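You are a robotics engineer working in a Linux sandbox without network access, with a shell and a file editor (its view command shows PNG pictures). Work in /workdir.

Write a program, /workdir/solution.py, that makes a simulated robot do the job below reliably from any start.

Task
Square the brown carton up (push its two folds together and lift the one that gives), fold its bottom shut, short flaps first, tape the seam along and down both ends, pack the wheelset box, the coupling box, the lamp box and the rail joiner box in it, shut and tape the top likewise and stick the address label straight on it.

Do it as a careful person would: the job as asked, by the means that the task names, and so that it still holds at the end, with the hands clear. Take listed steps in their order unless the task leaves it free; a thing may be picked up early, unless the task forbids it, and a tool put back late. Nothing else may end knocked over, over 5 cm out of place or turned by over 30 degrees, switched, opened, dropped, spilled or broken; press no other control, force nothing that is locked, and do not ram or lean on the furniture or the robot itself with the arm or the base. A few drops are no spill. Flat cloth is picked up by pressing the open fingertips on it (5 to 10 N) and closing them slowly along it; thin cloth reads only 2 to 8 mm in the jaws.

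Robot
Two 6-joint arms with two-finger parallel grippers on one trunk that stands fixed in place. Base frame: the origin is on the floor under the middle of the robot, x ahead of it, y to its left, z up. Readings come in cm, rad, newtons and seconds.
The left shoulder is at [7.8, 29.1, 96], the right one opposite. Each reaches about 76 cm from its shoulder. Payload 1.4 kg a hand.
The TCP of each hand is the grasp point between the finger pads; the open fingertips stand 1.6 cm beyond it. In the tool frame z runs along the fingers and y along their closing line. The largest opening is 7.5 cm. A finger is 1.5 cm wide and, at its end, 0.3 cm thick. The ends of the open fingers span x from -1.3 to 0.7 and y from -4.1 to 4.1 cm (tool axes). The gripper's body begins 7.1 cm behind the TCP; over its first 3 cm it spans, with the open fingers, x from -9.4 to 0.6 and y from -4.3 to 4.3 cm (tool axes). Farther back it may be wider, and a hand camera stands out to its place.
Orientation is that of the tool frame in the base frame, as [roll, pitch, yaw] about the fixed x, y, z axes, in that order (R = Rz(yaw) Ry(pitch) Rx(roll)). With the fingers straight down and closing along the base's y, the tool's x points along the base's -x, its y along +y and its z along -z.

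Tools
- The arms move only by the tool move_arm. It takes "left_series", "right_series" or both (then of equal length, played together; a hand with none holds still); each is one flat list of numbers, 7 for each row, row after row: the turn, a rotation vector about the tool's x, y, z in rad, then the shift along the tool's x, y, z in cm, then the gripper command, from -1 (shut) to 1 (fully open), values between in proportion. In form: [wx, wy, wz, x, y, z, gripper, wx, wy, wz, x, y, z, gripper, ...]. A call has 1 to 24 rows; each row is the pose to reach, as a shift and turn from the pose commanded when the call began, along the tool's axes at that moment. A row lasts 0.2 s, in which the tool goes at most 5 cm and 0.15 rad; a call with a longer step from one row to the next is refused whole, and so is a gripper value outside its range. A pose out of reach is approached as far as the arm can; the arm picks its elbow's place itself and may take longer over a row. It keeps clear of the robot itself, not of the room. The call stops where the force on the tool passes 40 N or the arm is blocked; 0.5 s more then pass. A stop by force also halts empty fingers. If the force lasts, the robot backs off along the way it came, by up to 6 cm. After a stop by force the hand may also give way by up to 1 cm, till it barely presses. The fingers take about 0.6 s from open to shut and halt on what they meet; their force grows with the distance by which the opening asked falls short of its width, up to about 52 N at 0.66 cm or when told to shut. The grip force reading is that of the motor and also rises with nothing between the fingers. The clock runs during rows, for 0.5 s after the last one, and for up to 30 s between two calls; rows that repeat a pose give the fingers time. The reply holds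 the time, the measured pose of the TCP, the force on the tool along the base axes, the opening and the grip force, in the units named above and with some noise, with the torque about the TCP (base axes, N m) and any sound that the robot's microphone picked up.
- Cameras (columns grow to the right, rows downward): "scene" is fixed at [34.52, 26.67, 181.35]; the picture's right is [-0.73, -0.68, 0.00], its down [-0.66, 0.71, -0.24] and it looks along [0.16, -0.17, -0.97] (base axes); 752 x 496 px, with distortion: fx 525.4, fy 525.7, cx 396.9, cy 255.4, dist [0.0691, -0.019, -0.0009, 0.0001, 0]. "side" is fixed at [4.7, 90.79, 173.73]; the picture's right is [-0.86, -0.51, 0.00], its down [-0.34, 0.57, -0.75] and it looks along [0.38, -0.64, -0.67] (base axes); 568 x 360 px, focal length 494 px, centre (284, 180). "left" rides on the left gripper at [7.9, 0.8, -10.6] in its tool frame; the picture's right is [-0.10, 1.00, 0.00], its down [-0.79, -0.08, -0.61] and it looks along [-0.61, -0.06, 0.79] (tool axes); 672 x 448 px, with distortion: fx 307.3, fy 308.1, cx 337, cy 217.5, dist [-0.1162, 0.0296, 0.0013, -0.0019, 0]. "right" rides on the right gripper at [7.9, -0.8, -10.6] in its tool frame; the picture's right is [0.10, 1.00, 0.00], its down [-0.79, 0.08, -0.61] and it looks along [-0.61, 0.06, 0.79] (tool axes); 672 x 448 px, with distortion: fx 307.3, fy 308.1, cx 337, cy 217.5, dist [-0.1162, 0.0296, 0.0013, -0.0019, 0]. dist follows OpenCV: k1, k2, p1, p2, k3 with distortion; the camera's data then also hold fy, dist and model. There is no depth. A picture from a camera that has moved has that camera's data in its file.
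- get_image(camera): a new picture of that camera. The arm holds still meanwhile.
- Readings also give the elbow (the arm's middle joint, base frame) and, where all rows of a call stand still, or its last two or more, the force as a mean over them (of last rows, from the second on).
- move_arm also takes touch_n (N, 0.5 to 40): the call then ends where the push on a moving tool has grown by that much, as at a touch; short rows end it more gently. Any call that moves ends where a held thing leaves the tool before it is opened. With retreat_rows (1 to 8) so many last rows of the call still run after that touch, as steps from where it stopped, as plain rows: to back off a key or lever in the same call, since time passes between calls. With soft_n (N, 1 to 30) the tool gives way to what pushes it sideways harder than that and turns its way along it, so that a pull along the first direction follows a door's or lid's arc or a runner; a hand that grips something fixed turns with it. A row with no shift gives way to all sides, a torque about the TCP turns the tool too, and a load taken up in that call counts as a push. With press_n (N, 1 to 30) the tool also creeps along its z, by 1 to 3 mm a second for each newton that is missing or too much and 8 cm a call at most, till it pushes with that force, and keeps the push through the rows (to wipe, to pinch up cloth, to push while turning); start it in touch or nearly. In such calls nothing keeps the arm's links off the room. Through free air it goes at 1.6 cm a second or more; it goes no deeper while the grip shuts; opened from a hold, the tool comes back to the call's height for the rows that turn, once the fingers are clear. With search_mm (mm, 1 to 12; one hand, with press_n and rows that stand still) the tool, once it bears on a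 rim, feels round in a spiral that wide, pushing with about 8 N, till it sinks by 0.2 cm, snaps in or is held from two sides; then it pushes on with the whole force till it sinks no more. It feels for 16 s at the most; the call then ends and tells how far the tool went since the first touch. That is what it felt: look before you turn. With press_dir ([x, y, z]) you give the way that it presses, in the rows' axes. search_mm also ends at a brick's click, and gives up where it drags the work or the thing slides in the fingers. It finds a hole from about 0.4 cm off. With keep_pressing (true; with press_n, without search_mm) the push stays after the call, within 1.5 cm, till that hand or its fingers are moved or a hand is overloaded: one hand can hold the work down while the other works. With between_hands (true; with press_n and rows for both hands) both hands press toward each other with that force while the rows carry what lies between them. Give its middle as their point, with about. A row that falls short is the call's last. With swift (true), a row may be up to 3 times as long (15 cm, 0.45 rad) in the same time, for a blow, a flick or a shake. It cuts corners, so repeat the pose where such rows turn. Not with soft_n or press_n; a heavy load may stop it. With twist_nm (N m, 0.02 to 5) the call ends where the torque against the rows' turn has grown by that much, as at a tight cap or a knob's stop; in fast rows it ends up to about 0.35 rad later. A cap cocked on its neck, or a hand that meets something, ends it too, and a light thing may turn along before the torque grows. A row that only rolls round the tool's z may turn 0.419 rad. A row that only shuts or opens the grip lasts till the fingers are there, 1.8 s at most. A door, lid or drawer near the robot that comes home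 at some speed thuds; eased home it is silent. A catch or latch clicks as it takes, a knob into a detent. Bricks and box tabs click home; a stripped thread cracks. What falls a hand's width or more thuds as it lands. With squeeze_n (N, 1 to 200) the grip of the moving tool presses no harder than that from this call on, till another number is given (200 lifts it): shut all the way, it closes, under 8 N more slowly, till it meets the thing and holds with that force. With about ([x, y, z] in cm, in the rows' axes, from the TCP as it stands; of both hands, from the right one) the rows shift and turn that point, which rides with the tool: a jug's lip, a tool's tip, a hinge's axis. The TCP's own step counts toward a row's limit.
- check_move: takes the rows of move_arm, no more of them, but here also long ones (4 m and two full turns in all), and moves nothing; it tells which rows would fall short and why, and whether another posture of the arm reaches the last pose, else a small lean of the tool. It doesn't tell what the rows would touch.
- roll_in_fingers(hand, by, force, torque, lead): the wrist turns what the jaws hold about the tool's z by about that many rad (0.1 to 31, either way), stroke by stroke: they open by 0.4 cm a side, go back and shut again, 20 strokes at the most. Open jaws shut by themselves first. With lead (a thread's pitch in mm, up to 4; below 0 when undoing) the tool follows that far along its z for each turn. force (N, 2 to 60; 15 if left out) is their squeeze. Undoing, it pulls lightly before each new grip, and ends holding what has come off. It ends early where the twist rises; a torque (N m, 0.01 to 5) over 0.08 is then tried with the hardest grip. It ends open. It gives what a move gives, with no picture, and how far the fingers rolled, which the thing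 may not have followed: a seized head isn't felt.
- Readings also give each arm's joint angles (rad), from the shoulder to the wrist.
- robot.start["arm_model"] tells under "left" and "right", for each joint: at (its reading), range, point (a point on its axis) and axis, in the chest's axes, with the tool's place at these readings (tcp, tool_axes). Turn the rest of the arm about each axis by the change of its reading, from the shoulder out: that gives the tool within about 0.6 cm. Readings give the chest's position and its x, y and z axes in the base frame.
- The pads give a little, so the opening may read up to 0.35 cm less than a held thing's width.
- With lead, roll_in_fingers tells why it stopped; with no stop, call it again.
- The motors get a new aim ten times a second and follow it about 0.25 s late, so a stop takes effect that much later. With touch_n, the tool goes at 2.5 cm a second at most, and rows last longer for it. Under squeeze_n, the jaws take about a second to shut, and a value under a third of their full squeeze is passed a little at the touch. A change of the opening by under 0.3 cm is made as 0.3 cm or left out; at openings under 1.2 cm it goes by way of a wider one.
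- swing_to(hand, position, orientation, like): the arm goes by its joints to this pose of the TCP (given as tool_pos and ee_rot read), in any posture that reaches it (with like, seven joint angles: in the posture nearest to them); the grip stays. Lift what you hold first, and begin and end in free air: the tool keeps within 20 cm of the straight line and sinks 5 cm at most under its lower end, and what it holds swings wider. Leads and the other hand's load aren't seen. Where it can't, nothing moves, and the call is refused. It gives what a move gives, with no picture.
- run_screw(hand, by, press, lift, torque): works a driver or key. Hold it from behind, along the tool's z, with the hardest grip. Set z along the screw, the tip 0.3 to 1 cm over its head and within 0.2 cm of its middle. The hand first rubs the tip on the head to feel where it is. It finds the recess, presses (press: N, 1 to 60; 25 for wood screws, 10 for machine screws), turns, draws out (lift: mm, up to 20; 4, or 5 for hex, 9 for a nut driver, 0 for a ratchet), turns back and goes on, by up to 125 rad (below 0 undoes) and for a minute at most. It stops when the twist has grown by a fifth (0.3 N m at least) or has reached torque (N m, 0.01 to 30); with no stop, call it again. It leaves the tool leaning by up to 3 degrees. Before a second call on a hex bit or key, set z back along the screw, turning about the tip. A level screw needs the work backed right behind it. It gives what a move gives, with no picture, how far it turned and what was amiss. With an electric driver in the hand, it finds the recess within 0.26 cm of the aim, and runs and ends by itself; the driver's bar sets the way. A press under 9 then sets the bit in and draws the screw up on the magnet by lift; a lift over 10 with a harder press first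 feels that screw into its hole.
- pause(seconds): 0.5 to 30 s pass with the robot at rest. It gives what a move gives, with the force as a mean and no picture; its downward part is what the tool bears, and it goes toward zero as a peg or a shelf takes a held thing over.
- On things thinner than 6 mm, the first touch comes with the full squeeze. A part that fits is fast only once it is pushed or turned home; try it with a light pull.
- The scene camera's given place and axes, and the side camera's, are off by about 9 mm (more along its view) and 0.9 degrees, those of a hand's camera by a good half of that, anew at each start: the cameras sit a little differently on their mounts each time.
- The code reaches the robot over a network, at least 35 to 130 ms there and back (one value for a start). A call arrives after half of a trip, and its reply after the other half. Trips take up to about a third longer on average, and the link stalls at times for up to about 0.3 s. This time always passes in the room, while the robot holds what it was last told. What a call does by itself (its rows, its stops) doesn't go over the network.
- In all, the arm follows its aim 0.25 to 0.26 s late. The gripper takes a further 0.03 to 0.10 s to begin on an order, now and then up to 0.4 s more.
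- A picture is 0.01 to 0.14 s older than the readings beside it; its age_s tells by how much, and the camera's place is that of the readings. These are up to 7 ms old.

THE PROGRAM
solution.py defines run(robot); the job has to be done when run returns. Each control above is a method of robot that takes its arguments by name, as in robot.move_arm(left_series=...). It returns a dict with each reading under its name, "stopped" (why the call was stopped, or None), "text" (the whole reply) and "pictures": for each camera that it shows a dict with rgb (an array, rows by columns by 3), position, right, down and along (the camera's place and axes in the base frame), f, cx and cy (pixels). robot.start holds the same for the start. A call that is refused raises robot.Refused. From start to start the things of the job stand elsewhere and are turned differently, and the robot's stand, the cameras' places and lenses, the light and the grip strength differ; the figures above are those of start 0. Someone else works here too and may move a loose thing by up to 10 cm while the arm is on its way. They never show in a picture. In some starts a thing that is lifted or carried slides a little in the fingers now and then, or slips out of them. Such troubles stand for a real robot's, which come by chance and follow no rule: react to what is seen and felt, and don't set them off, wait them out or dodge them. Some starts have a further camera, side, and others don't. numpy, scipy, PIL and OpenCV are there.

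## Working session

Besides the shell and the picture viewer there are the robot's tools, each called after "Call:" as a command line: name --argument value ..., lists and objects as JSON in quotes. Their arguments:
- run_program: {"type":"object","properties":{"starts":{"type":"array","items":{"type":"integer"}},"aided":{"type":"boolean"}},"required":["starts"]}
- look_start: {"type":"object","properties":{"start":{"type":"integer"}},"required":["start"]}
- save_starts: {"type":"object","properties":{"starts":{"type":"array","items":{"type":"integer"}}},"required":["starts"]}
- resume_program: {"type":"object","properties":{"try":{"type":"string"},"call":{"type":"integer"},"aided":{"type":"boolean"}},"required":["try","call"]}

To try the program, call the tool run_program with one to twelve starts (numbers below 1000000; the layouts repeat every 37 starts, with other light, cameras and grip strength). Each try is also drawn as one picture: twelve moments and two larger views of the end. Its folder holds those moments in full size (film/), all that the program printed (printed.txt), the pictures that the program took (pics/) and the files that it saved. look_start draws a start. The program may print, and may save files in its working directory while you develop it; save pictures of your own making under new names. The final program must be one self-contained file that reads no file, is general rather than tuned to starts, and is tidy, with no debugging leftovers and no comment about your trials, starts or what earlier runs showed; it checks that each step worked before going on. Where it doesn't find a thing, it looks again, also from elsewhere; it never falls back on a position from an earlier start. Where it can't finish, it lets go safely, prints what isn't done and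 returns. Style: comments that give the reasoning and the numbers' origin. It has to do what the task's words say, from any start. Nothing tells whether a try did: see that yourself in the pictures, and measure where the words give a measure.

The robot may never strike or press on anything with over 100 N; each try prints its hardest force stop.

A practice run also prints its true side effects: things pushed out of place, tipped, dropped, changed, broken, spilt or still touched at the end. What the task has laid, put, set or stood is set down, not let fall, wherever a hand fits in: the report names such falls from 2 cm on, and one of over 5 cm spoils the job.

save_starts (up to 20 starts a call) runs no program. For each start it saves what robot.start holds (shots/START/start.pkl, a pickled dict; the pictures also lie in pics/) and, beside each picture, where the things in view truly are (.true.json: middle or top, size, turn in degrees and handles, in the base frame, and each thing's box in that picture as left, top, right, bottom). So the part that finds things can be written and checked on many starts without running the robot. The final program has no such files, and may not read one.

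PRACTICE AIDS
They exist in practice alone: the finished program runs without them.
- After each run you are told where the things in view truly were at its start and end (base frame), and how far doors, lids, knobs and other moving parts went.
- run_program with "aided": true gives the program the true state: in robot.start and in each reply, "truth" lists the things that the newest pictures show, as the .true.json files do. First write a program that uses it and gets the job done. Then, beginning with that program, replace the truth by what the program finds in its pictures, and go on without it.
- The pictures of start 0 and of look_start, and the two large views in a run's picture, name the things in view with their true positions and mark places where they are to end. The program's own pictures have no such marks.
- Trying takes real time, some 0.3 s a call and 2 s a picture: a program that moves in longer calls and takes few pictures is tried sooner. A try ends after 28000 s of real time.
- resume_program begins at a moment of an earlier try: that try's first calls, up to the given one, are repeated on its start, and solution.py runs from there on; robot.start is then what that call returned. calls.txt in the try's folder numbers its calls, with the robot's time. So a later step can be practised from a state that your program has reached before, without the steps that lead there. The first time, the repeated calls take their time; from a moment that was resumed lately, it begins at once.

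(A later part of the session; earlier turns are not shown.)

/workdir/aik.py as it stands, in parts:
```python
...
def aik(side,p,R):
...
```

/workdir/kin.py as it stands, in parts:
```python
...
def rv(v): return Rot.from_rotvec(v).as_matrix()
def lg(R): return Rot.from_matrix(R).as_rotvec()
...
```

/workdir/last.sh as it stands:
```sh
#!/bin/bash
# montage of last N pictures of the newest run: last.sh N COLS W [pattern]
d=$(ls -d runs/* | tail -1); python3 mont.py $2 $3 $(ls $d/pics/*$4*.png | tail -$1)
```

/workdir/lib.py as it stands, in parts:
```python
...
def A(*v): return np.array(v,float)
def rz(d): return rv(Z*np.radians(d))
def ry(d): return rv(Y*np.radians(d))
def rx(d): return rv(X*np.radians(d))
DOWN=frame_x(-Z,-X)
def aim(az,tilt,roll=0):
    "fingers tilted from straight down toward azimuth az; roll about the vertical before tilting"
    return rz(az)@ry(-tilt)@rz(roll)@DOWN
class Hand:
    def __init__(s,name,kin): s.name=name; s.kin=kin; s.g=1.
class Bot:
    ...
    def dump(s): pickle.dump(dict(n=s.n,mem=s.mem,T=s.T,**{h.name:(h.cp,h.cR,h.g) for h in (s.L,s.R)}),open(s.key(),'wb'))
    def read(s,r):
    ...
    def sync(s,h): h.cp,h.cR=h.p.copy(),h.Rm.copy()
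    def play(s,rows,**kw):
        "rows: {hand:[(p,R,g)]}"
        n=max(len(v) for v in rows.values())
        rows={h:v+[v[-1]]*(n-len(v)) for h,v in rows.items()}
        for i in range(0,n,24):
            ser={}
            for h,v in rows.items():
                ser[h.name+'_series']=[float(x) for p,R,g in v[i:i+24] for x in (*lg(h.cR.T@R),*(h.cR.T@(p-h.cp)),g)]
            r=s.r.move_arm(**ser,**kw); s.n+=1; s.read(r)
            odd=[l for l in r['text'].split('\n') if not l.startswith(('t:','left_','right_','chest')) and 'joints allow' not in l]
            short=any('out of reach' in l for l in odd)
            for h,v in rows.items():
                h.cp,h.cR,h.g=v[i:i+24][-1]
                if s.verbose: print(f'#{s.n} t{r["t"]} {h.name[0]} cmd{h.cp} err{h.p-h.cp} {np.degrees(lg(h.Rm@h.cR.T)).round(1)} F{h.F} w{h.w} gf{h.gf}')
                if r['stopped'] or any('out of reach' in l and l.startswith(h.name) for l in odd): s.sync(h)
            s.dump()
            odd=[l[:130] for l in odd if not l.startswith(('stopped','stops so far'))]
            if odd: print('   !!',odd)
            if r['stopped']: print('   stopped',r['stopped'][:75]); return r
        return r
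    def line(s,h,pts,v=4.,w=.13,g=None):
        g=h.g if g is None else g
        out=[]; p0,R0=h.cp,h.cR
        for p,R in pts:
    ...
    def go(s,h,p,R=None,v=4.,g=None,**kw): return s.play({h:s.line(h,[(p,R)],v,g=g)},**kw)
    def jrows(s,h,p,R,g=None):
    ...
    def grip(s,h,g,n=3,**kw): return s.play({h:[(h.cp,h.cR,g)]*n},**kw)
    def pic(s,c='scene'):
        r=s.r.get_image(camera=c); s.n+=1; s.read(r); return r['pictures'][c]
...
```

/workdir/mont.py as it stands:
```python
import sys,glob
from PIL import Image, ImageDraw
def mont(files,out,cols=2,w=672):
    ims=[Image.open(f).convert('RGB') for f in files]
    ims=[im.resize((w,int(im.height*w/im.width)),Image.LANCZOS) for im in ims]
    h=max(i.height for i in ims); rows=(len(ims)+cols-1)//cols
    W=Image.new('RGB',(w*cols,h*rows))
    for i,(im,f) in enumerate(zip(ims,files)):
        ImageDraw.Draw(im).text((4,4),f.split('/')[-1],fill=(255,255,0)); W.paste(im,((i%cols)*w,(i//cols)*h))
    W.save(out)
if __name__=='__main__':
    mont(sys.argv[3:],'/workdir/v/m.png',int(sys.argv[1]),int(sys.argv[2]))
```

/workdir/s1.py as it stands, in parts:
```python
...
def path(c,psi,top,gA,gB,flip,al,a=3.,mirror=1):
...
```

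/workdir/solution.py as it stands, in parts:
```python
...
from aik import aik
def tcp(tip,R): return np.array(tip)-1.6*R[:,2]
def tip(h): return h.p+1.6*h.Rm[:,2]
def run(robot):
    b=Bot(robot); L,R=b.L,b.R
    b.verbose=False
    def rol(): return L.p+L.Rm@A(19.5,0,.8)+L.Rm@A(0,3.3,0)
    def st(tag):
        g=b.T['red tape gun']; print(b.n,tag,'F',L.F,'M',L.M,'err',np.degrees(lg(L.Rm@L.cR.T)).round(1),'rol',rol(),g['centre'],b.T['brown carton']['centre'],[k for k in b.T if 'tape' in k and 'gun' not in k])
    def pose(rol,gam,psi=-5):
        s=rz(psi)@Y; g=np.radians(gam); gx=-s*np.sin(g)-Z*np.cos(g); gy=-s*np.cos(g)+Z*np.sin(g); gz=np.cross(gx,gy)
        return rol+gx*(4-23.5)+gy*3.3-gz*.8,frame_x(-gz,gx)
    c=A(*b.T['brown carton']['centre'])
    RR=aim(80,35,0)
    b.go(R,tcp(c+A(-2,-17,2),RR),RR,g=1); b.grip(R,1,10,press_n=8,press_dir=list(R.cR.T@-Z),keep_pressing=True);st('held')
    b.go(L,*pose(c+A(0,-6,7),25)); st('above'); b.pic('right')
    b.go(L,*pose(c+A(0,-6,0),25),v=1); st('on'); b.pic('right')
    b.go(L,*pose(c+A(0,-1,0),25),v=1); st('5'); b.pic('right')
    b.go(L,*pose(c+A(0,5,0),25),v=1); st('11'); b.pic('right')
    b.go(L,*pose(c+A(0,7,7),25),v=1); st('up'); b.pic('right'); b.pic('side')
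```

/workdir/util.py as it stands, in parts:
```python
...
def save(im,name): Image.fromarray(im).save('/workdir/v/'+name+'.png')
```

View /workdir/v/a.png

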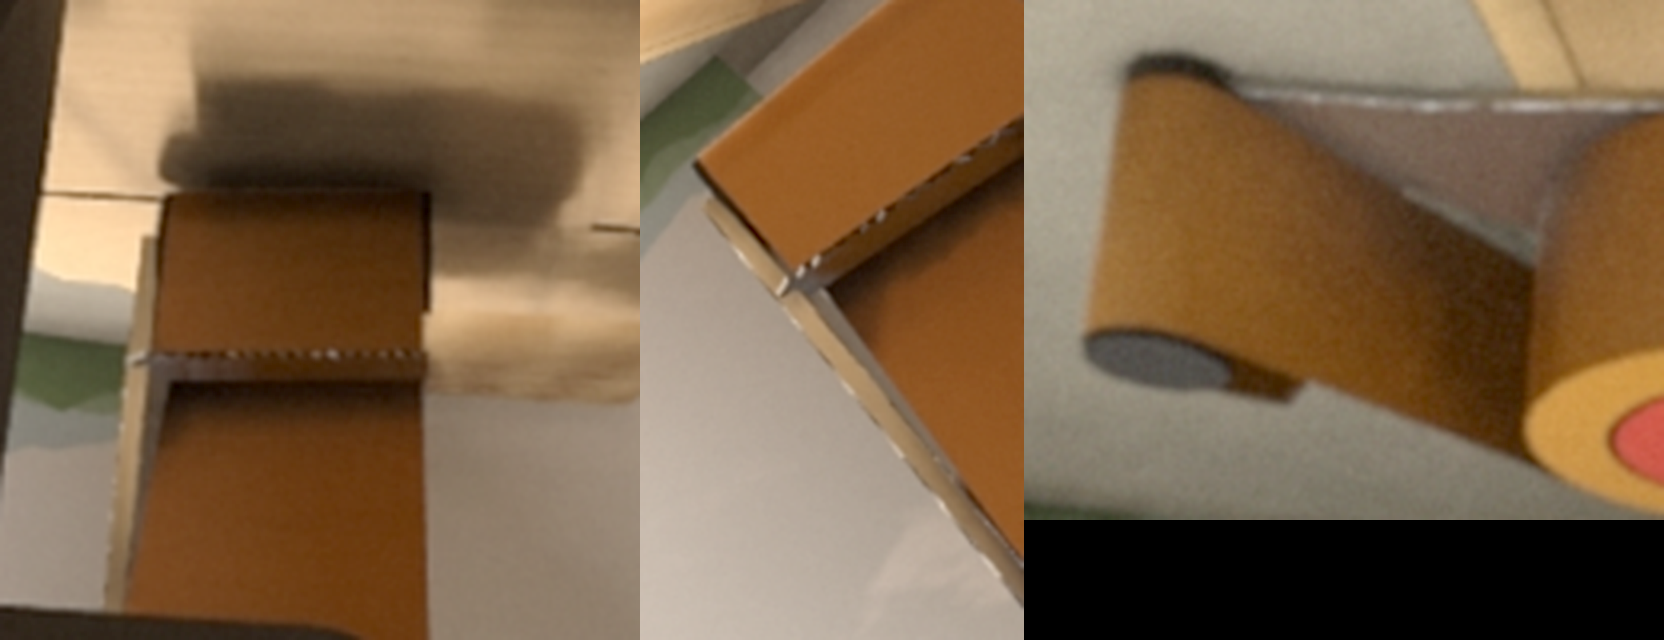

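View /workdir/v/m.png

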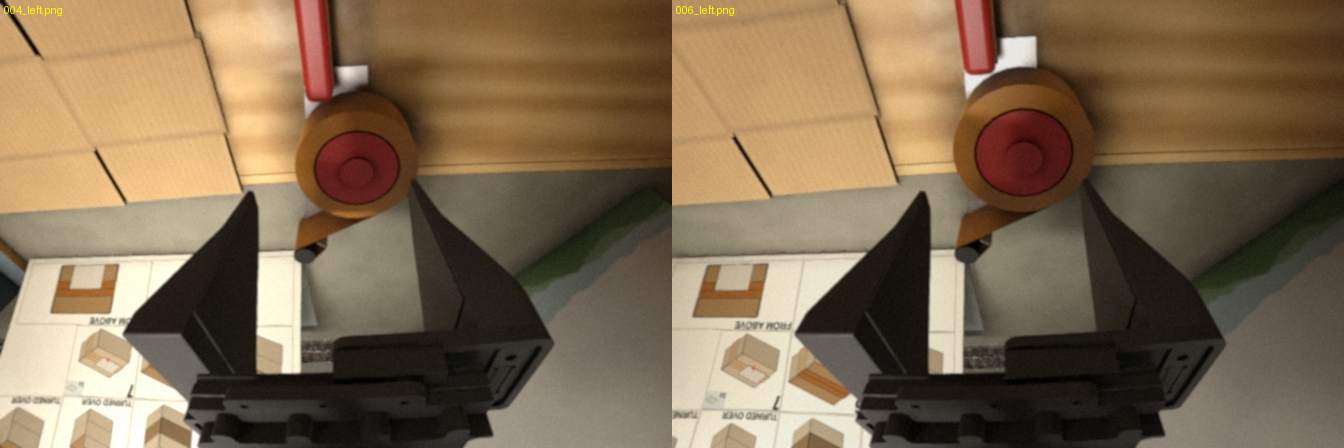

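```bash
cd /workdir; python3 - <<'EOF'
s=open('solution.py').read()
i=s.index("    b.go(L,*pose(c+A(0,-6,7),25))")
s=s[:i]+"""    for gam in (0,-25,-42,60):
        b.go(L,*pose(c+A(0,2,8),gam)); b.pic('right')
        b.go(L,*pose(c+A(0,2,-1),gam),v=1); st('on')
        b.go(L,*pose(c+A(0,7,-1),gam),v=1); st('5')
        b.go(L,*pose(c+A(0,7,8),gam),v=1); st('up')
    b.pic('right'); b.pic('side')
"""
s=s.replace("c+A(-2,-17,2)","c+A(-2,-20,2)")
open('solution.py','w').write(s)
EOF
```

```text
(no output)
```

Call:
resume_program --try "020_start20" --call 15 --aided true

```text
start 20: the program ran to its end; ended at 71 s after 24 calls; force stops 0; side effects: carton back bottom is still touched; pk gun is still touched; picture: runs/023_start20/film.png
truly, at the start (base frame, cm): brown carton middle [45.2, 13.0, 80.2], turned -92.0 degrees; wheelset box middle [46.0, -22.9, 83.1], turned -3.0 degrees; brown carton inside top [41.2, 13.1, 87.6], turned -92.0 degrees; coupling box middle [45.4, -32.3, 82.6], turned -1.0 degrees; lamp box middle [56.3, -23.4, 82.8], turned -5.0 degrees; rail joiner box middle [55.5, -32.8, 82.7], turned -5.0 degrees; address label middle [67.7, -28.8, 88.9], turned -93.0 degrees; brown carton left bottom flap middle [37.4, 16.5, 80.8], turned to 0.0 degrees (shut 90.0, open 0.0); brown carton front bottom flap middle [36.9, 13.3, 80.2], turned to 0.0 degrees (shut 90.0, open 0.0); brown carton left wall middle [45.3, 16.2, 80.8], turned to 2.0 degrees (shut 90.0, open 0.0); red tape gun middle [51.0, 36.2, 82.9], turned 4.0 degrees; brown carton left top flap middle [53.1, 16.0, 80.8], turned to 0.0 degrees (shut 90.0, open 0.0); brown carton front top flap middle [53.4, 12.7, 80.2], turned to 0.0 degrees (shut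 90.0, open 0.0); brown carton back bottom flap middle [36.4, -1.2, 81.1], turned to 0.0 degrees (shut 90.0, open 0.0); brown carton back wall middle [44.6, -1.5, 81.1], turned to 178.0 degrees (shut 90.0, open 0.0); brown carton right bottom flap middle [36.7, -4.5, 80.4], turned to -0.0 degrees (shut 90.0, open 0.0)
truly, at the end (base frame, cm): brown carton middle [45.2, 13.1, 80.5], turned -92.0 degrees; wheelset box middle [46.0, -22.9, 83.1], turned -3.0 degrees; brown carton inside top [41.2, 12.9, 88.0], turned -92.0 degrees; coupling box middle [45.4, -32.3, 82.6], turned -1.0 degrees; lamp box middle [56.3, -23.4, 82.8], turned -5.0 degrees; rail joiner box middle [55.5, -32.8, 82.7], turned -5.0 degrees; address label middle [67.7, -28.8, 88.9], turned -93.0 degrees; brown carton right wall middle [44.5, -4.7, 80.2], turned to 2.0 degrees (shut 90.0, open 0.0); brown carton back wall middle [44.7, -1.4, 80.9], turned to 178.0 degrees (shut 90.0, open 0.0); brown carton right bottom flap middle [36.7, -4.4, 80.2], turned to 0.1 degrees (shut 90.0, open 0.0); red tape gun middle [44.9, 29.6, 98.4], turned -95.0 degrees; brown carton back bottom flap middle [36.4, -1.2, 80.9], turned to 0.3 degrees (shut 90.0, open 0.0); brown carton right top flap middle [52.4, -5.0, 80.2], turned to -0.0 degrees (shut 90.0, open 0.0); brown carton back top flap middle [52.9, -1.7, 80.9], turned to 0.0 degrees (shut 90.0, open 0.0); brown carton front bottom flap middle [36.9, 13.3, 80.5], turned to 0.2 degrees (shut 90.0, open 0.0); brown carton front top flap middle [53.4, 12.8, 80.6], turned to -0.0 degrees (shut 90.0, open 0.0)
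truly, parts that move: brown carton left bottom flap turns from 90 (shut) to 0 (open) degrees: 0 at the start, 0 to 0 on the way, 0 at the end; brown carton front bottom flap turns from 90 (shut) to 0 (open) degrees: 0 at the start, 0 to 0.2 on the way, 0.2 at the end; brown carton left wall turns from 90 (shut) to 0 (open) degrees: 2 at the start, 2 to 2 on the way, 2 at the end; brown carton left top flap turns from 90 (shut) to 0 (open) degrees: 0 at the start, 0 to 0 on the way, 0 at the end; brown carton front top flap turns from 90 (shut) to 0 (open) degrees: 0 at the start, 0 to 0 on the way, -0 at the end; brown carton back bottom flap turns from 90 (shut) to 0 (open) degrees: 0 at the start, 0 to 0.4 on the way, 0.3 at the end; brown carton back wall turns from 90 (shut) to 0 (open) degrees: 178 at the start, 178 to 178 on the way, 178 at the end; brown carton right bottom flap turns from 90 (shut) to 0 (open) degrees: -0 at the start, -0 to 0.1 on the way, 0.1 at the end
17 held F [ 1.1  0.5 -3.8] M [ 0.13 -0.05 -0.01] err [ 2.7  4.4 -0.1] rol [44.85 13.68 90.03] [44.1, 13.7, 105.9] [45.2, 13.0, 80.5] []
20 on F [-1.4  1.3  6.2] M [0.55 0.22 0.01] err [ 0.3 -3.2 -0.2] rol [48.1  14.94 80.9 ] [44.8, 10.3, 96.2] [45.2, 13.0, 80.2] []
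21 5 F [ 1.  -0.5  1.7] M [ 0.34 -0.07 -0.03] err [ 0.5 -2.9 -0.4] rol [48.14 19.9  80.72] [44.8, 15.0, 96.0] [45.2, 13.0, 80.2] []
22 up F [ 0.1 -0.1 -4.3] M [ 0.04 -0.06  0.03] err [2.6 3.7 0.1] rol [45.2  20.97 86.47] [43.6, 15.5, 101.4] [45.2, 13.0, 80.5] []
25 on F [-1.1  0.2  3.9] M [0.94 0.05 0.04] err [ 5.  -0.5 -0.1] rol [47.05 16.44 80.67] [44.0, 5.3, 91.6] [45.2, 13.0, 80.2] []
26 5 F [-1.7 -0.4  2.8] M [0.75 0.08 0.08] err [ 5.2 -0.1 -0.3] rol [46.83 21.6  80.37] [43.8, 10.4, 91.3] [45.2, 13.0, 80.2] []
27 up F [-0.9  0.4 -5.2] M [-0.1  -0.07 -0.02] err [ 2.1  2.7 -0.1] rol [45.86 20.59 87.15] [43.5, 10.0, 98.5] [45.2, 13.0, 80.5] []
30 on F [-4.4  5.6 14.7] M [ 0.13  0.94 -0.44] err [-3.  -4.4  2. ] rol [47.31 14.81 81.41] [44.0, 2.4, 90.3] [45.2, 13.0, 80.5] []
31 5 F [ 1.8 -2.2  9.8] M [ 0.47  0.09 -0.05] err [-1.6 -4.7 -2.4] rol [48.69 18.33 81.68] [44.3, 5.6, 90.3] [45.2, 13.0, 80.5] []
32 up F [ 0.3 -0.5 -4.8] M [-0.15  0.01  0.01] err [ 0.9  1.9 -0.3] rol [46.35 20.11 87.32] [43.3, 7.0, 95.3] [45.2, 13.0, 80.5] []
   !! ['left hand out of reach, approached as far as the arm can: row 9 (row 9: joint 4 at its end (1 is at the shoulder); short by 1.0 cm']
35 on F [-0.1  0.8  1.1] M [-0.48  0.15 -0.03] err [0. 0. 0.] rol [46.74 14.29 82.24] [45.4, 24.7, 94.1] [45.2, 13.0, 80.5] []
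   !! ['left hand out of reach, approached as far as the arm can: row 3 (row 3: joint 4 at its end (1 is at the shoulder); short by 1.0 cm']
36 5 F [-0.1 -1.1  3.7] M [-0.82  0.24  0.05] err [0. 0. 0.] rol [46.54 15.39 82.01] [45.5, 26.0, 93.6] [45.2, 13.1, 80.5] []
37 up F [ 0.5 -0.1 -5.5] M [ 0.31 -0.05 -0.02] err [6.6 1.7 0.3] rol [46.06 21.08 85.34] [44.9, 29.6, 98.4] [45.2, 13.1, 80.5] []
```

```bash
cd /workdir; ./last.sh 6 3 500
```

```text
(no output)
```

View /workdir/v/m.png

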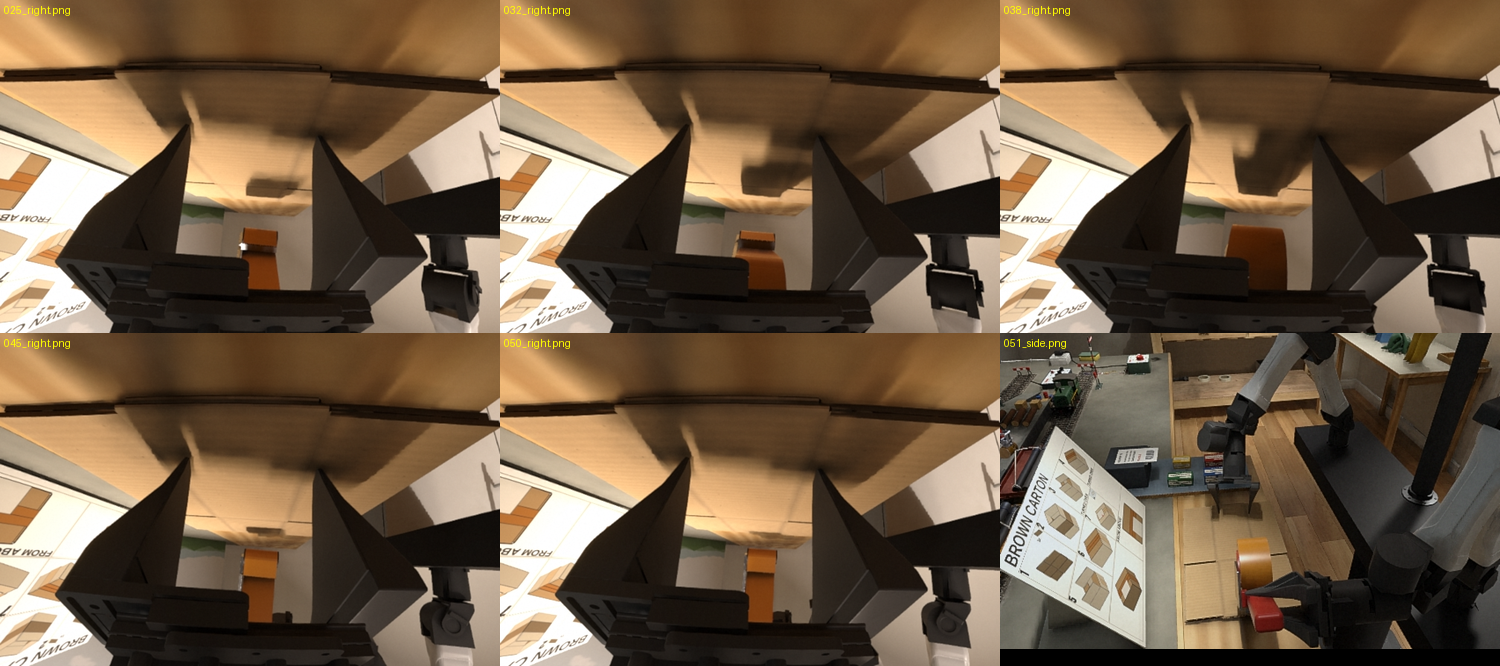

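```bash
cd /workdir
python3 - <<'EOF'
s=open('lib.py').read()
s=s.replace("""            s.dump()
            odd=""","""            if r['stopped']:
                for h in (s.L,s.R):
                    if not h.keep: s.sync(h)
            s.dump()
            odd=""")
s=s.replace("s.kin=kin; s.g=1.","s.kin=kin; s.g=1.; s.keep=False; s.side=1 if name=='left' else -1")
s=s.replace("""                h.cp,h.cR,h.g=v[i:i+24][-1]
""","""                h.cp,h.cR,h.g=v[i:i+24][-1]; h.keep=kw.get('keep_pressing',False)
                if 'press_n' in kw: h.cp=h.p.copy()
""")
s+='''
def tcp(tip,R): return np.array(tip)-1.6*R[:,2]
def tip(h): return h.p+1.6*h.Rm[:,2]
'''
open('lib.py','w').write(s)
EOF
cat > geo.py <<'EOF'
from aik import *
from lib import rx,ry,rz,X,Y,Z,A,aim,DOWN
def cloud(w):
    "points of the hand in the tool frame, relative to the fingertip middle (TCP+1.6z); first the fingers above 2cm"
    P=[]
    for d in (2.5,4.5,6.5,8.6):
        t=.3+1.9*d/8.6
        for x in (.7,-1.3-.94*d,-.3-.47*d):
            for s in (1,-1): P.append((x,s*(w/2+(t if x>-1.3-.94*d else .3*t)),-d))
    for z in (-8.7,-11.7):
        for x in (.6,-4.4,-9.4):
            for y in (-4.3,0,4.3): P.append((x,y,z))
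    for x in (7,9.7):
        for y in (-2.3,2.3):
            for z in (-11.5,-15): P.append((x,y,z))
    P+= [(3,0,-13),(5,0,-13)]
    for z in (-15,-19,-22):
        for a in range(6): P.append((-4.4+3.3*np.cos(a*np.pi/3),3.3*np.sin(a*np.pi/3),z))
    return np.array(P)
def boxd(P,c,R,h):
    d=np.abs((P-c)@R)-h
    return np.linalg.norm(np.maximum(d,0),axis=-1)+np.minimum(d.max(-1),0)
def pts(tip,R,C): return tip[...,None,:]+np.einsum('...ij,kj->...ki',R,C)
def grid(*a): return [x.ravel() for x in np.meshgrid(*a,indexing='ij')]
def aims(az,tilt,roll):
    from scipy.spatial.transform import Rotation as Ro
    return Ro.from_euler('ZYZ',np.c_[az,-tilt,roll],degrees=True).as_matrix()@DOWN
EOF
cat > s2.py <<'EOF'
from geo import *
import sys
def search(side,poses,half,w=6,top=3):
    be,ka,fl=grid(np.arange(10,80,5.),np.arange(-180,180,10.),[1,-1])
    b,k=np.radians(be),np.radians(ka)
    u=np.stack([np.cos(k),0*k,-np.sin(k)],-1); n=-side*Y
    z=u*np.cos(b)[:,None]+n*np.sin(b)[:,None]; x=(n*np.cos(b)[:,None]-u*np.sin(b)[:,None])*fl[:,None]
    R0=np.stack([x,np.cross(z,x),z],-1); t0=side*Y*11.2+0*z
    C=cloud(w); cl=boxd(pts(t0,R0,C),0,np.eye(3),half).min(-1)
    m=np.full(len(b),9.); zc=m*10
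    for c,Q in poses:
        R=Q@R0; t=c+t0@Q.T
        m=np.minimum(m,aik(side,t-1.6*R[...,2],R)[1]); P=pts(t,R,C)
        fl_=np.where((P[...,1]<-3)&(P[...,0]>36),85.5,80.)
        zc=np.minimum(zc,np.minimum((P[...,2]-fl_),64-P[...,0]).min(-1))
    sc=np.minimum(np.minimum(m,cl*.4),zc*.2)
    for i in np.argsort(-sc)[:top]: print('  side',side,'beta',be[i],'kappa',ka[i],'cam in' if fl[i]>0 else 'cam out','m %.2f carton %.1f room %.1f'%(m[i],cl[i],zc[i]))
if __name__=='__main__':
  for cy in (12,18):
    for name,z0,z1,sg,half in (('B',87.3,92,1,A(12,10.7,7.4)),('E1+',91,87.3,1,A(7.4,10.7,10)),('E1-',91,87.3,-1,A(7.4,10.7,10)),('E2+',87.3,85.7,1,A(10,10.7,7.4)),('E2-',87.3,85.7,-1,A(10,10.7,7.4))):
        print(name,cy)
        poses=[(A(47,cy,z0),ry(0)),(A(47,cy,95),ry(sg*45)),(A(47,cy,z1),ry(sg*90))]
        for side in (1,-1): search(side,poses,half,top=1)
EOF
python3 s2.py
```

```text
B 12
  side 1 beta 65.0 kappa 0.0 cam in m 0.05 carton 2.5 room 2.1
  side -1 beta 55.0 kappa 30.0 cam out m -0.08 carton 0.5 room -0.9
E1+ 12
  side 1 beta 35.0 kappa 10.0 cam in m 0.20 carton 1.4 room 6.7
  side -1 beta 35.0 kappa 20.0 cam in m 0.05 carton 1.4 room 0.6
E1- 12
  side 1 beta 40.0 kappa 100.0 cam in m 0.08 carton 1.6 room 2.8
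  side -1 beta 55.0 kappa 120.0 cam out m -0.05 carton 0.5 room -0.9
E2+ 12
  side 1 beta 50.0 kappa 10.0 cam in m 0.21 carton 2.0 room 2.6
  side -1 beta 50.0 kappa 30.0 cam out m -0.08 carton 0.1 room -1.0
E2- 12
  side 1 beta 50.0 kappa 100.0 cam in m 0.17 carton 2.0 room 1.0
  side -1 beta 40.0 kappa 120.0 cam out m -0.34 carton -0.8 room -1.6
B 18
  side 1 beta 55.0 kappa 0.0 cam in m -0.04 carton 2.1 room 2.1
  side -1 beta 50.0 kappa 20.0 cam out m -0.09 carton 0.1 room -0.4
E1+ 18
  side 1 beta 15.0 kappa 10.0 cam in m 0.12 carton 0.5 room 7.1
  side -1 beta 55.0 kappa 0.0 cam out m 0.06 carton 0.5 room 0.5
E1- 18
  side 1 beta 55.0 kappa 90.0 cam in m -0.01 carton 2.1 room 2.1
  side -1 beta 50.0 kappa 110.0 cam out m -0.07 carton 0.1 room -0.4
E2+ 18
  side 1 beta 30.0 kappa 10.0 cam in m 0.13 carton 1.1 room 3.1
  side -1 beta 50.0 kappa 10.0 cam out m 0.18 carton 0.1 room -0.5
E2- 18
  side 1 beta 30.0 kappa 100.0 cam in m 0.08 carton 1.1 room 1.5
  side -1 beta 45.0 kappa 110.0 cam out m -0.12 carton -0.3 room -1.5
```

```bash
cd /workdir; cat > s2.py <<'EOF'
from geo import *
import sys
def search(side,c0,half,sg,th1,w=0,top=2,psi=0,P0=(0,0),y_board=-3):
    # carton box half extents (x,y,z) at start, centre z = 80+half z; pinch at P0 from the box centre
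    az,ti,ro=grid(np.arange(-180,180,10.),np.arange(10,101,10.),np.arange(-180,180,15.))
    R0=aims(az,ti,ro); k=R0[:,1,2]*-side>.25; R0,az,ti,ro=R0[k],az[k],ti[k],ro[k]
    C=cloud(w); m=np.full(len(R0),9.); zc=m*10; cl=m*10; Qp=rz(psi)
    for th in (0,30,th1,90):
        Q=ry(sg*th); O=A(sg*half[0],0,-half[2]); c=A(c0[0],c0[1],80-(Q@O)[2])
        R=Qp@ry(sg*min(th,th1))@R0; t=c+Qp@Q@A(P0[0],side*11.,P0[1])+0*R[...,2]
        m=np.minimum(m,aik(side,t-1.6*R[...,2],R)[1]); P=pts(t,R,C)
        fl_=np.where((P[...,1]<y_board)&(P[...,0]>36),85.,80.)
        zc=np.minimum(zc,np.minimum((P[...,2]-fl_),64-P[...,0]).min(-1))
        cl=np.minimum(cl,boxd(P,c,Qp@Q,half).min(-1))
    sc=np.minimum(np.minimum(m,cl*.4),zc*.2)
    for i in np.argsort(-sc)[:top]: print('  side',side,az[i],ti[i],ro[i],'m %.2f carton %.1f room %.1f'%(m[i],cl[i],zc[i]),'beta %.0f'%np.degrees(np.arcsin(abs(R0[i,1,2]))))
if __name__=='__main__':
  for cy in (14,):
    for name,sg,half,P0,th in (('B',1,A(12,10.7,7.4),(0,0),75),('B',1,A(12,10.7,7.4),(0,0),90),('E1+',1,A(7.4,10.7,8.4),(0,3.5),60),('E1-',-1,A(7.4,10.7,8.4),(0,3.5),60),('E2+',1,A(8.4,10.7,7.4),(3.5,0),60),('E2-',-1,A(8.4,10.7,7.4),(-3.5,0),60)):
        print(name,cy,th)
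        for side in (1,-1): search(side,(47,cy),half,sg,th,P0=P0)
EOF
python3 s2.py
```

```text
B 14 75
  side 1 -40.0 80.0 105.0 m 0.25 carton 1.3 room 2.4 beta 39
  side 1 -40.0 80.0 90.0 m 0.22 carton 1.3 room 4.7 beta 39
  side -1 70.0 70.0 -90.0 m 0.28 carton 2.0 room 1.3 beta 62
  side -1 60.0 70.0 -90.0 m 0.29 carton 1.7 room 1.3 beta 54
B 14 90
  side 1 -60.0 90.0 75.0 m 0.04 carton 2.0 room 2.7 beta 60
  side 1 -60.0 90.0 90.0 m 0.02 carton 2.1 room 3.1 beta 60
  side -1 70.0 70.0 -90.0 m 0.11 carton 2.0 room 0.5 beta 62
  side -1 60.0 70.0 -90.0 m 0.08 carton 1.7 room 1.3 beta 54
E1+ 14 60
  side 1 -40.0 80.0 90.0 m 0.52 carton 1.3 room 7.0 beta 39
  side 1 -40.0 80.0 105.0 m 0.46 carton 1.3 room 6.9 beta 39
  side -1 50.0 80.0 -45.0 m 0.50 carton 1.5 room 2.4 beta 49
  side -1 40.0 80.0 -75.0 m 0.44 carton 1.1 room 2.5 beta 39
E1- 14 60
  side 1 -80.0 40.0 165.0 m 0.43 carton 1.3 room 4.0 beta 39
  side 1 -80.0 40.0 -180.0 m 0.46 carton 1.2 room 2.1 beta 39
  side -1 90.0 50.0 -105.0 m 0.37 carton 1.6 room 2.2 beta 50
  side -1 100.0 50.0 -165.0 m 0.36 carton 1.5 room 1.8 beta 49
E2+ 14 60
  side 1 -40.0 70.0 105.0 m 0.45 carton 1.2 room 4.2 beta 37
  side 1 -40.0 80.0 75.0 m 0.44 carton 1.1 room 4.7 beta 39
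  side -1 40.0 70.0 -45.0 m 0.29 carton 0.9 room 2.1 beta 37
  side -1 40.0 70.0 -60.0 m 0.37 carton 0.9 room 1.3 beta 37
E2- 14 60
  side 1 -80.0 40.0 150.0 m 0.56 carton 1.2 room 3.2 beta 39
  side 1 -90.0 40.0 165.0 m 0.44 carton 1.2 room 3.5 beta 40
  side -1 110.0 40.0 -165.0 m 0.32 carton 0.9 room 1.3 beta 37
  side -1 110.0 30.0 -180.0 m 0.36 carton 0.6 room 1.5 beta 28
```

```bash
cd /workdir; cat > steps.py <<'EOF'
from lib import *
from aik import aik
def st(b,tag):
    L,R=b.L,b.R; c=b.T['brown carton']
    print(b.n,tag,'F',L.F.round(0),R.F.round(0),c['centre'],c['yaw'],c['tilt'],' '.join(k.replace(' bottom flap','B').replace(' top flap','T').replace(' wall','W')+'%.0f'%v['now'] for k,v in sorted(b.T.items()) if 'now' in v and abs(v['now'])>1.5 and k!='back wall'))
def flat(b):
    c=A(*b.T['brown carton']['centre']); c[2]=80
    return c,rz(b.T['brown carton']['yaw']+90)
def tgo(b,h,p,R=None,**kw):
    R=h.cR if R is None else R
    return b.go(h,tcp(p,R),R,**kw)
def both(b,rows,v=2,**kw):
    "rows {hand:[(tip,R)]} equal length waypoints, synchronised"
    out={h:[] for h in rows}; last={h:(h.cp+1.6*h.cR[:,2],h.cR) for h in rows}
    for k in range(len(next(iter(rows.values())))):
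        n=max(int(max(np.linalg.norm(w[k][0]-last[h][0])/v,np.linalg.norm(lg(last[h][1].T@w[k][1]))/.12))+1 for h,w in rows.items())
        for h,w in rows.items():
            (p0,R0),(p1,R1)=last[h],w[k]
            for i in range(1,n+1):
                Rr=R0@rv(lg(R0.T@R1)*i/n); out[h].append((tcp(p0+(p1-p0)*i/n,Rr),Rr,h.g))
            last[h]=w[k]
    return b.play(out,**kw)
def jboth(b,d,g=None): return b.play({h:b.jrows(h,tcp(p,R),R,g) for h,(p,R) in d.items()})
def drag(b,c1,Q1):
    L,R=b.L,b.R; c,Q=flat(b)
    P={L:(A(-2,3,1),aim(0,15,0)),R:(A(-2,-17,1.2),aim(40,20,-20))}
    jboth(b,{h:(c+Q@p+Z*8,Q@Rr) for h,(p,Rr) in P.items()},-1)
    both(b,{h:[(c+Q@p+Z*.5,Q@Rr),(c+Q@p-Z*.6,Q@Rr)] for h,(p,Rr) in P.items()}); st(b,'pressed')
    both(b,{h:[(c1+Q1@p-Z*.6,Q1@Rr)] for h,(p,Rr) in P.items()},v=1); st(b,'dragged')
    both(b,{h:[(c1+Q1@p+Z*6,Q1@Rr)] for h,(p,Rr) in P.items()})
def square(b):
    L,R=b.L,b.R; c,Q=flat(b); e=Q@Y; d=Q@X
    led=c-12*d+4*e; rf=c-25*e-1*d
    RL=Q@aim(0,35,-90); RR=Q@rx(15)@aim(0,15,0)
    jboth(b,{L:(led+Z*8,RL),R:(rf-1.5*e+Z*8,RR)},-1)
    for h,p in ((L,led+d*2.5+Z*.8),(R,rf-e*1.5)):
        tgo(b,h,p+Z*1.5); tgo(b,h,p-Z*1.5,v=.5,touch_n=4); z0=h.p.copy(); b.go(h,h.p+Z*(1 if h is L else .25))
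        if h is L: zl=z0
    b.go(L,zl+Z*1-d*4); b.go(L,zl-d*4-Z*.2); b.go(L,L.cp+d*2.5,v=.4)
    b.go(L,L.cp-Z*1,v=.2,touch_n=5)
    b.grip(L,-1,8,press_n=10,press_dir=list(L.cR.T@-Z),keep_pressing=True); st(b,'pinned')
    b.go(R,R.cp+e*5,v=.4,touch_n=3); rt=tip(R)
    def on_fold(phi): f=np.radians(phi); return rt+14.5*(e*(1-np.cos(f))+Z*np.sin(f))+e*.8
    both(b,{R:[(on_fold(a),RR) for a in range(0,51,10)]},v=1); st(b,'50')
    c,Q=flat(b); H=c-10.5*e-1*d+Z*.35; Rr=Q@aim(75,45,50)
    def P(phi):
        f=np.radians(phi); return H+13*(-e*np.cos(f)+Z*np.sin(f))+(-e*np.sin(f)-Z*np.cos(f))*.9
    both(b,{R:[(P(60),Rr)]+[(P(a),Rr) for a in range(70,143,8)]}); st(b,'over')
    both(b,{R:[(P(a),Rr) for a in range(135,70,-10)]}); st(b,'back')
    both(b,{R:[(tip(R)-e*2,Rr)],L:[(tip(L)+Z*1-d*3,RL)]}); st(b,'free')
def turn(b,c0,z1,c1,psi=0,psi1=0,th1=75,lift=96):
    "c0 middle of the walls now; z1 its height after the quarter turn"
    L,R=b.L,b.R; Q=rz(psi); O={L:aim(-45,80,90),R:aim(57,72,-80)}
    jboth(b,{h:(c0+Q@A(-4,h.side*17,6),Q@O[h]) for h in O},-1)
    both(b,{h:[(c0+Q@A(0,h.side*14,0),Q@O[h])] for h in O})
    both(b,{h:[(c0+Q@A(0,h.side*10.3,0),Q@O[h])] for h in O},v=.7); st(b,'pinch'); print(tip(L),tip(R))
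    def at(c,th,ps): return {h:(c+rz(ps)@A(0,h.side*10.3,0),rz(ps)@ry(th)@O[h]) for h in O}
    def run(W,**kw): both(b,{h:[w[h] for w in W] for h in O},**kw)
    cm=A(c1[0],c1[1],lift)
    run([at(c0+Z*3,5,psi),at(cm,35,(psi+psi1)/2),at(cm,th1,psi1)],v=1.5); st(b,'turned'); b.pic('side')
    run([at(A(c1[0],c1[1],z1+1.8),th1,psi1),at(A(c1[0]+3,c1[1],z1-.2),th1,psi1)],v=.7); st(b,'down')
    both(b,{h:[(tip(h)+rz(psi1)@Y*h.side*4,h.cR)] for h in O},v=1); st(b,'let go'); b.pic('side')
EOF
cat > solution.py <<'EOF'
import sys; sys.path.insert(0,'/workdir')
from steps import *
def run(robot):
    b=Bot(robot); L,R=b.L,b.R; b.verbose=False
    st(b,'start')
    drag(b,A(47,21,80),rz(0))
    square(b)
    c,Q=flat(b); f=np.radians(b.T['left wall']['now'])
    turn(b,c+Z*7.6-Q@Y*7.25*np.cos(f),92,A(44,16,0),b.T['brown carton']['yaw']+90)
    b.pic('scene')
EOF
```

```text
(no output)
```

Call:
run_program --starts '[31]' --aided true

```text
start 31: the program ran to its end; ended at 60 s after 31 calls; force stops 1, the hardest at 40 N; side effects: none; picture: runs/024_start31/film.png
truly, at the start (base frame, cm): brown carton middle [48.0, 20.5, 80.2], turned -90.0 degrees; wheelset box middle [45.0, -12.7, 83.1], turned 0.0 degrees; brown carton inside top [44.0, 20.5, 87.6], turned -90.0 degrees; coupling box middle [44.9, -22.1, 82.6], turned 2.0 degrees; lamp box middle [55.3, -12.7, 82.8], turned -2.0 degrees; rail joiner box middle [55.0, -22.1, 82.7], turned -2.0 degrees; address label middle [67.0, -17.5, 88.9], turned -90.0 degrees; spares board middle [56.0, -17.5, 80.7], turned -90.0 degrees; brown carton back bottom flap middle [39.7, 6.0, 81.1], turned to 0.0 degrees (shut 90.0, open 0.0); brown carton right bottom flap middle [40.1, 2.7,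 80.4], turned to -0.0 degrees (shut 90.0, open 0.0); brown carton front bottom flap middle [39.7, 20.5, 80.2], turned to 0.0 degrees (shut 90.0, open 0.0); brown carton left bottom flap middle [40.1, 23.8, 80.8], turned to 0.0 degrees (shut 90.0, open 0.0); brown carton back wall middle [48.0, 6.0, 81.1], turned to 178.0 degrees (shut 90.0, open 0.0); label feeder middle [69.6, -17.5, 85.1], turned -90.0 degrees; brown carton right wall middle [48.0, 2.7, 80.4], turned to 2.0 degrees (shut 90.0, open 0.0); brown carton left wall middle [48.0, 23.8, 80.8], turned to 2.0 degrees (shut 90.0, open 0.0)
truly, at the end (base frame, cm): wheelset box middle [45.0, -12.7, 83.1], turned 0.0 degrees; brown carton inside top [45.9, 20.6, 87.6], turned -94.0 degrees; coupling box middle [44.9, -22.1, 82.6], turned 2.0 degrees; lamp box middle [55.3, -12.7, 82.8], turned -2.0 degrees; rail joiner box middle [55.0, -22.1, 82.7], turned -2.0 degrees; address label middle [67.0, -17.5, 88.9], turned -90.0 degrees; brown carton back wall middle [48.8, 5.9, 81.1], turned to 178.0 degrees (shut 90.0, open 0.0); brown carton left bottom flap middle [42.2, 24.1, 80.8], turned to 0.4 degrees (shut 90.0, open 0.0); brown carton left wall middle [50.1, 23.6, 80.8], turned to 2.0 degrees (shut 90.0, open 0.0); brown carton back bottom flap middle [40.5, 6.5, 81.1], turned to 0.0 degrees (shut 90.0, open 0.0); brown carton back top flap middle [57.0, 5.3, 81.1], turned to 0.1 degrees (shut 90.0, open 0.0); red tape gun middle [51.1, 42.6, 82.9], turned 1.0 degrees; brown carton front bottom flap middle [41.6, 20.9, 80.2], turned to 0.0 degrees (shut 90.0, open 0.0); brown carton left top flap middle [57.9, 23.0, 80.8], turned to 0.1 degrees (shut 90.0, open 0.0); brown carton front top flap middle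 [58.1, 19.7, 80.2], turned to 0.1 degrees (shut 90.0, open 0.0); spares board middle [56.0, -17.5, 80.7], turned -90.0 degrees
truly, parts that move: brown carton back bottom flap turns from 90 (shut) to 0 (open) degrees: 0 at the start, 0 to 0 on the way, 0 at the end; brown carton right bottom flap turns from 90 (shut) to 0 (open) degrees: -0 at the start, -0 to 0.1 on the way, 0.1 at the end; brown carton front bottom flap turns from 90 (shut) to 0 (open) degrees: 0 at the start, -0.1 to 0.1 on the way, 0 at the end; brown carton left bottom flap turns from 90 (shut) to 0 (open) degrees: 0 at the start, 0 to 0.4 on the way, 0.4 at the end; brown carton back wall turns from 90 (shut) to 0 (open) degrees: 178 at the start, 178 to 178 on the way, 178 at the end; brown carton right wall turns from 90 (shut) to 0 (open) degrees: 2 at the start, 2 to 2 on the way, 2 at the end; brown carton left wall turns from 90 (shut) to 0 (open) degrees: 2 at the start, 2 to 2 on the way, 2 at the end; brown carton left top flap turns from 90 (shut) to 0 (open) degrees: 0 at the start, 0 to 0.1 on the way, 0.1 at the end
0 start F [ 0.  0. -0.] [ 0. -1. -0.] [48.0, 20.5, 80.2] -90.0 0 leftW2 rightW2
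2 pressed F [-1.  0.  8.] [-0. -0. 14.] [48.0, 20.5, 80.2] -90.0 0 leftW2 rightW2
3 dragged F [ 2. -2.  8.] [-1. -3. 14.] [48.0, 20.5, 80.2] -90.0 0 leftW2 rightW2
   stopped stopped in row 5 (left hand): the force on the tool changed by as much as w
   stopped stopped in row 5 (right hand): the force on the tool changed by as much as 
   stopped stopped in row 4 (left hand): the force on the tool changed by as much as w
16 pinned F [-4. -1. 10.] [-0. -0.  0.] [49.5, 19.7, 80.2] -94.0 0 leftW2 rightW2
   stopped stopped in row 5 (right hand): the force on the tool changed by as much as 
18 50 F [-10.  -3.  18.] [-4. -2. -1.] [49.8, 20.3, 80.2] -94.0 0 leftW2 rightW2
20 over F [-1. -0.  2.] [-2. -2. -1.] [49.8, 20.3, 80.2] -94.0 0 leftW2 rightW2
21 back F [-9. -1. 15.] [1. 0. 0.] [49.8, 20.3, 80.2] -94.0 0 leftW2 rightW2
22 free F [ 1. -1. -0.] [1. 1. 0.] [49.8, 20.3, 80.2] -94.0 0 leftW2 rightW2
   stopped stopped in row 2 (left hand): the force on the tool passed its limit at 40 
25 pinch F [ 0.  0. -1.] [-2. -1. -1.] [49.8, 20.3, 80.2] -94.0 0 leftW2 rightW2
[49.73 23.36 86.89] [48.59  2.7  87.63]
26 turned F [ 1.  1. -0.] [-3. -1. -0.] [49.8, 20.3, 80.2] -94.0 0 leftW2 rightW2
28 down F [-2. -0.  1.] [-3. -0.  0.] [49.8, 20.3, 80.2] -94.0 0 leftW2 rightW2
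29 let go F [ 0. -0.  1.] [1. 0. 0.] [49.8, 20.3, 80.2] -94.0 0 leftW2 rightW2
```

```bash
cd /workdir; cat runs/024*/calls.txt | tr '\n' ';'; ls runs/024*/film; python3 - <<'EOF'
from PIL import Image
im=Image.open('/workdir/runs/024_start31/film.png'); im.crop((0,0,1280,600)).save('/workdir/v/a.png')
EOF
```

```text
1 2.5 s move_arm;2 4.1 s move_arm;3 5.3 s move_arm;4 6.8 s move_arm;5 10.1 s move_arm;6 11.1 s move_arm;7 12.8 s move_arm;8 13.7 s move_arm;9 14.8 s move_arm;10 16.4 s move_arm;11 17.3 s move_arm;12 18.3 s move_arm;13 19.2 s move_arm;14 21.2 s move_arm;15 22.7 s move_arm;16 24.9 s move_arm;17 26.6 s move_arm;18 30.7 s move_arm;19 36.4 s move_arm;20 38.2 s move_arm;21 42.2 s move_arm;22 43.4 s move_arm;23 44.5 s move_arm;24 49.9 s move_arm;25 51.8 s move_arm;26 55.5 s move_arm;27 55.6 s get_image;28 58.3 s move_arm;29 60.0 s move_arm;30 60.1 s get_image;31 60.3 s get_image;00_0s.png
01_5s.png
02_11s.png
03_16s.png
04_23s.png
05_31s.png
06_36s.png
07_42s.png
08_50s.png
09_56s.png
10_60s.png
11_60s.png
```

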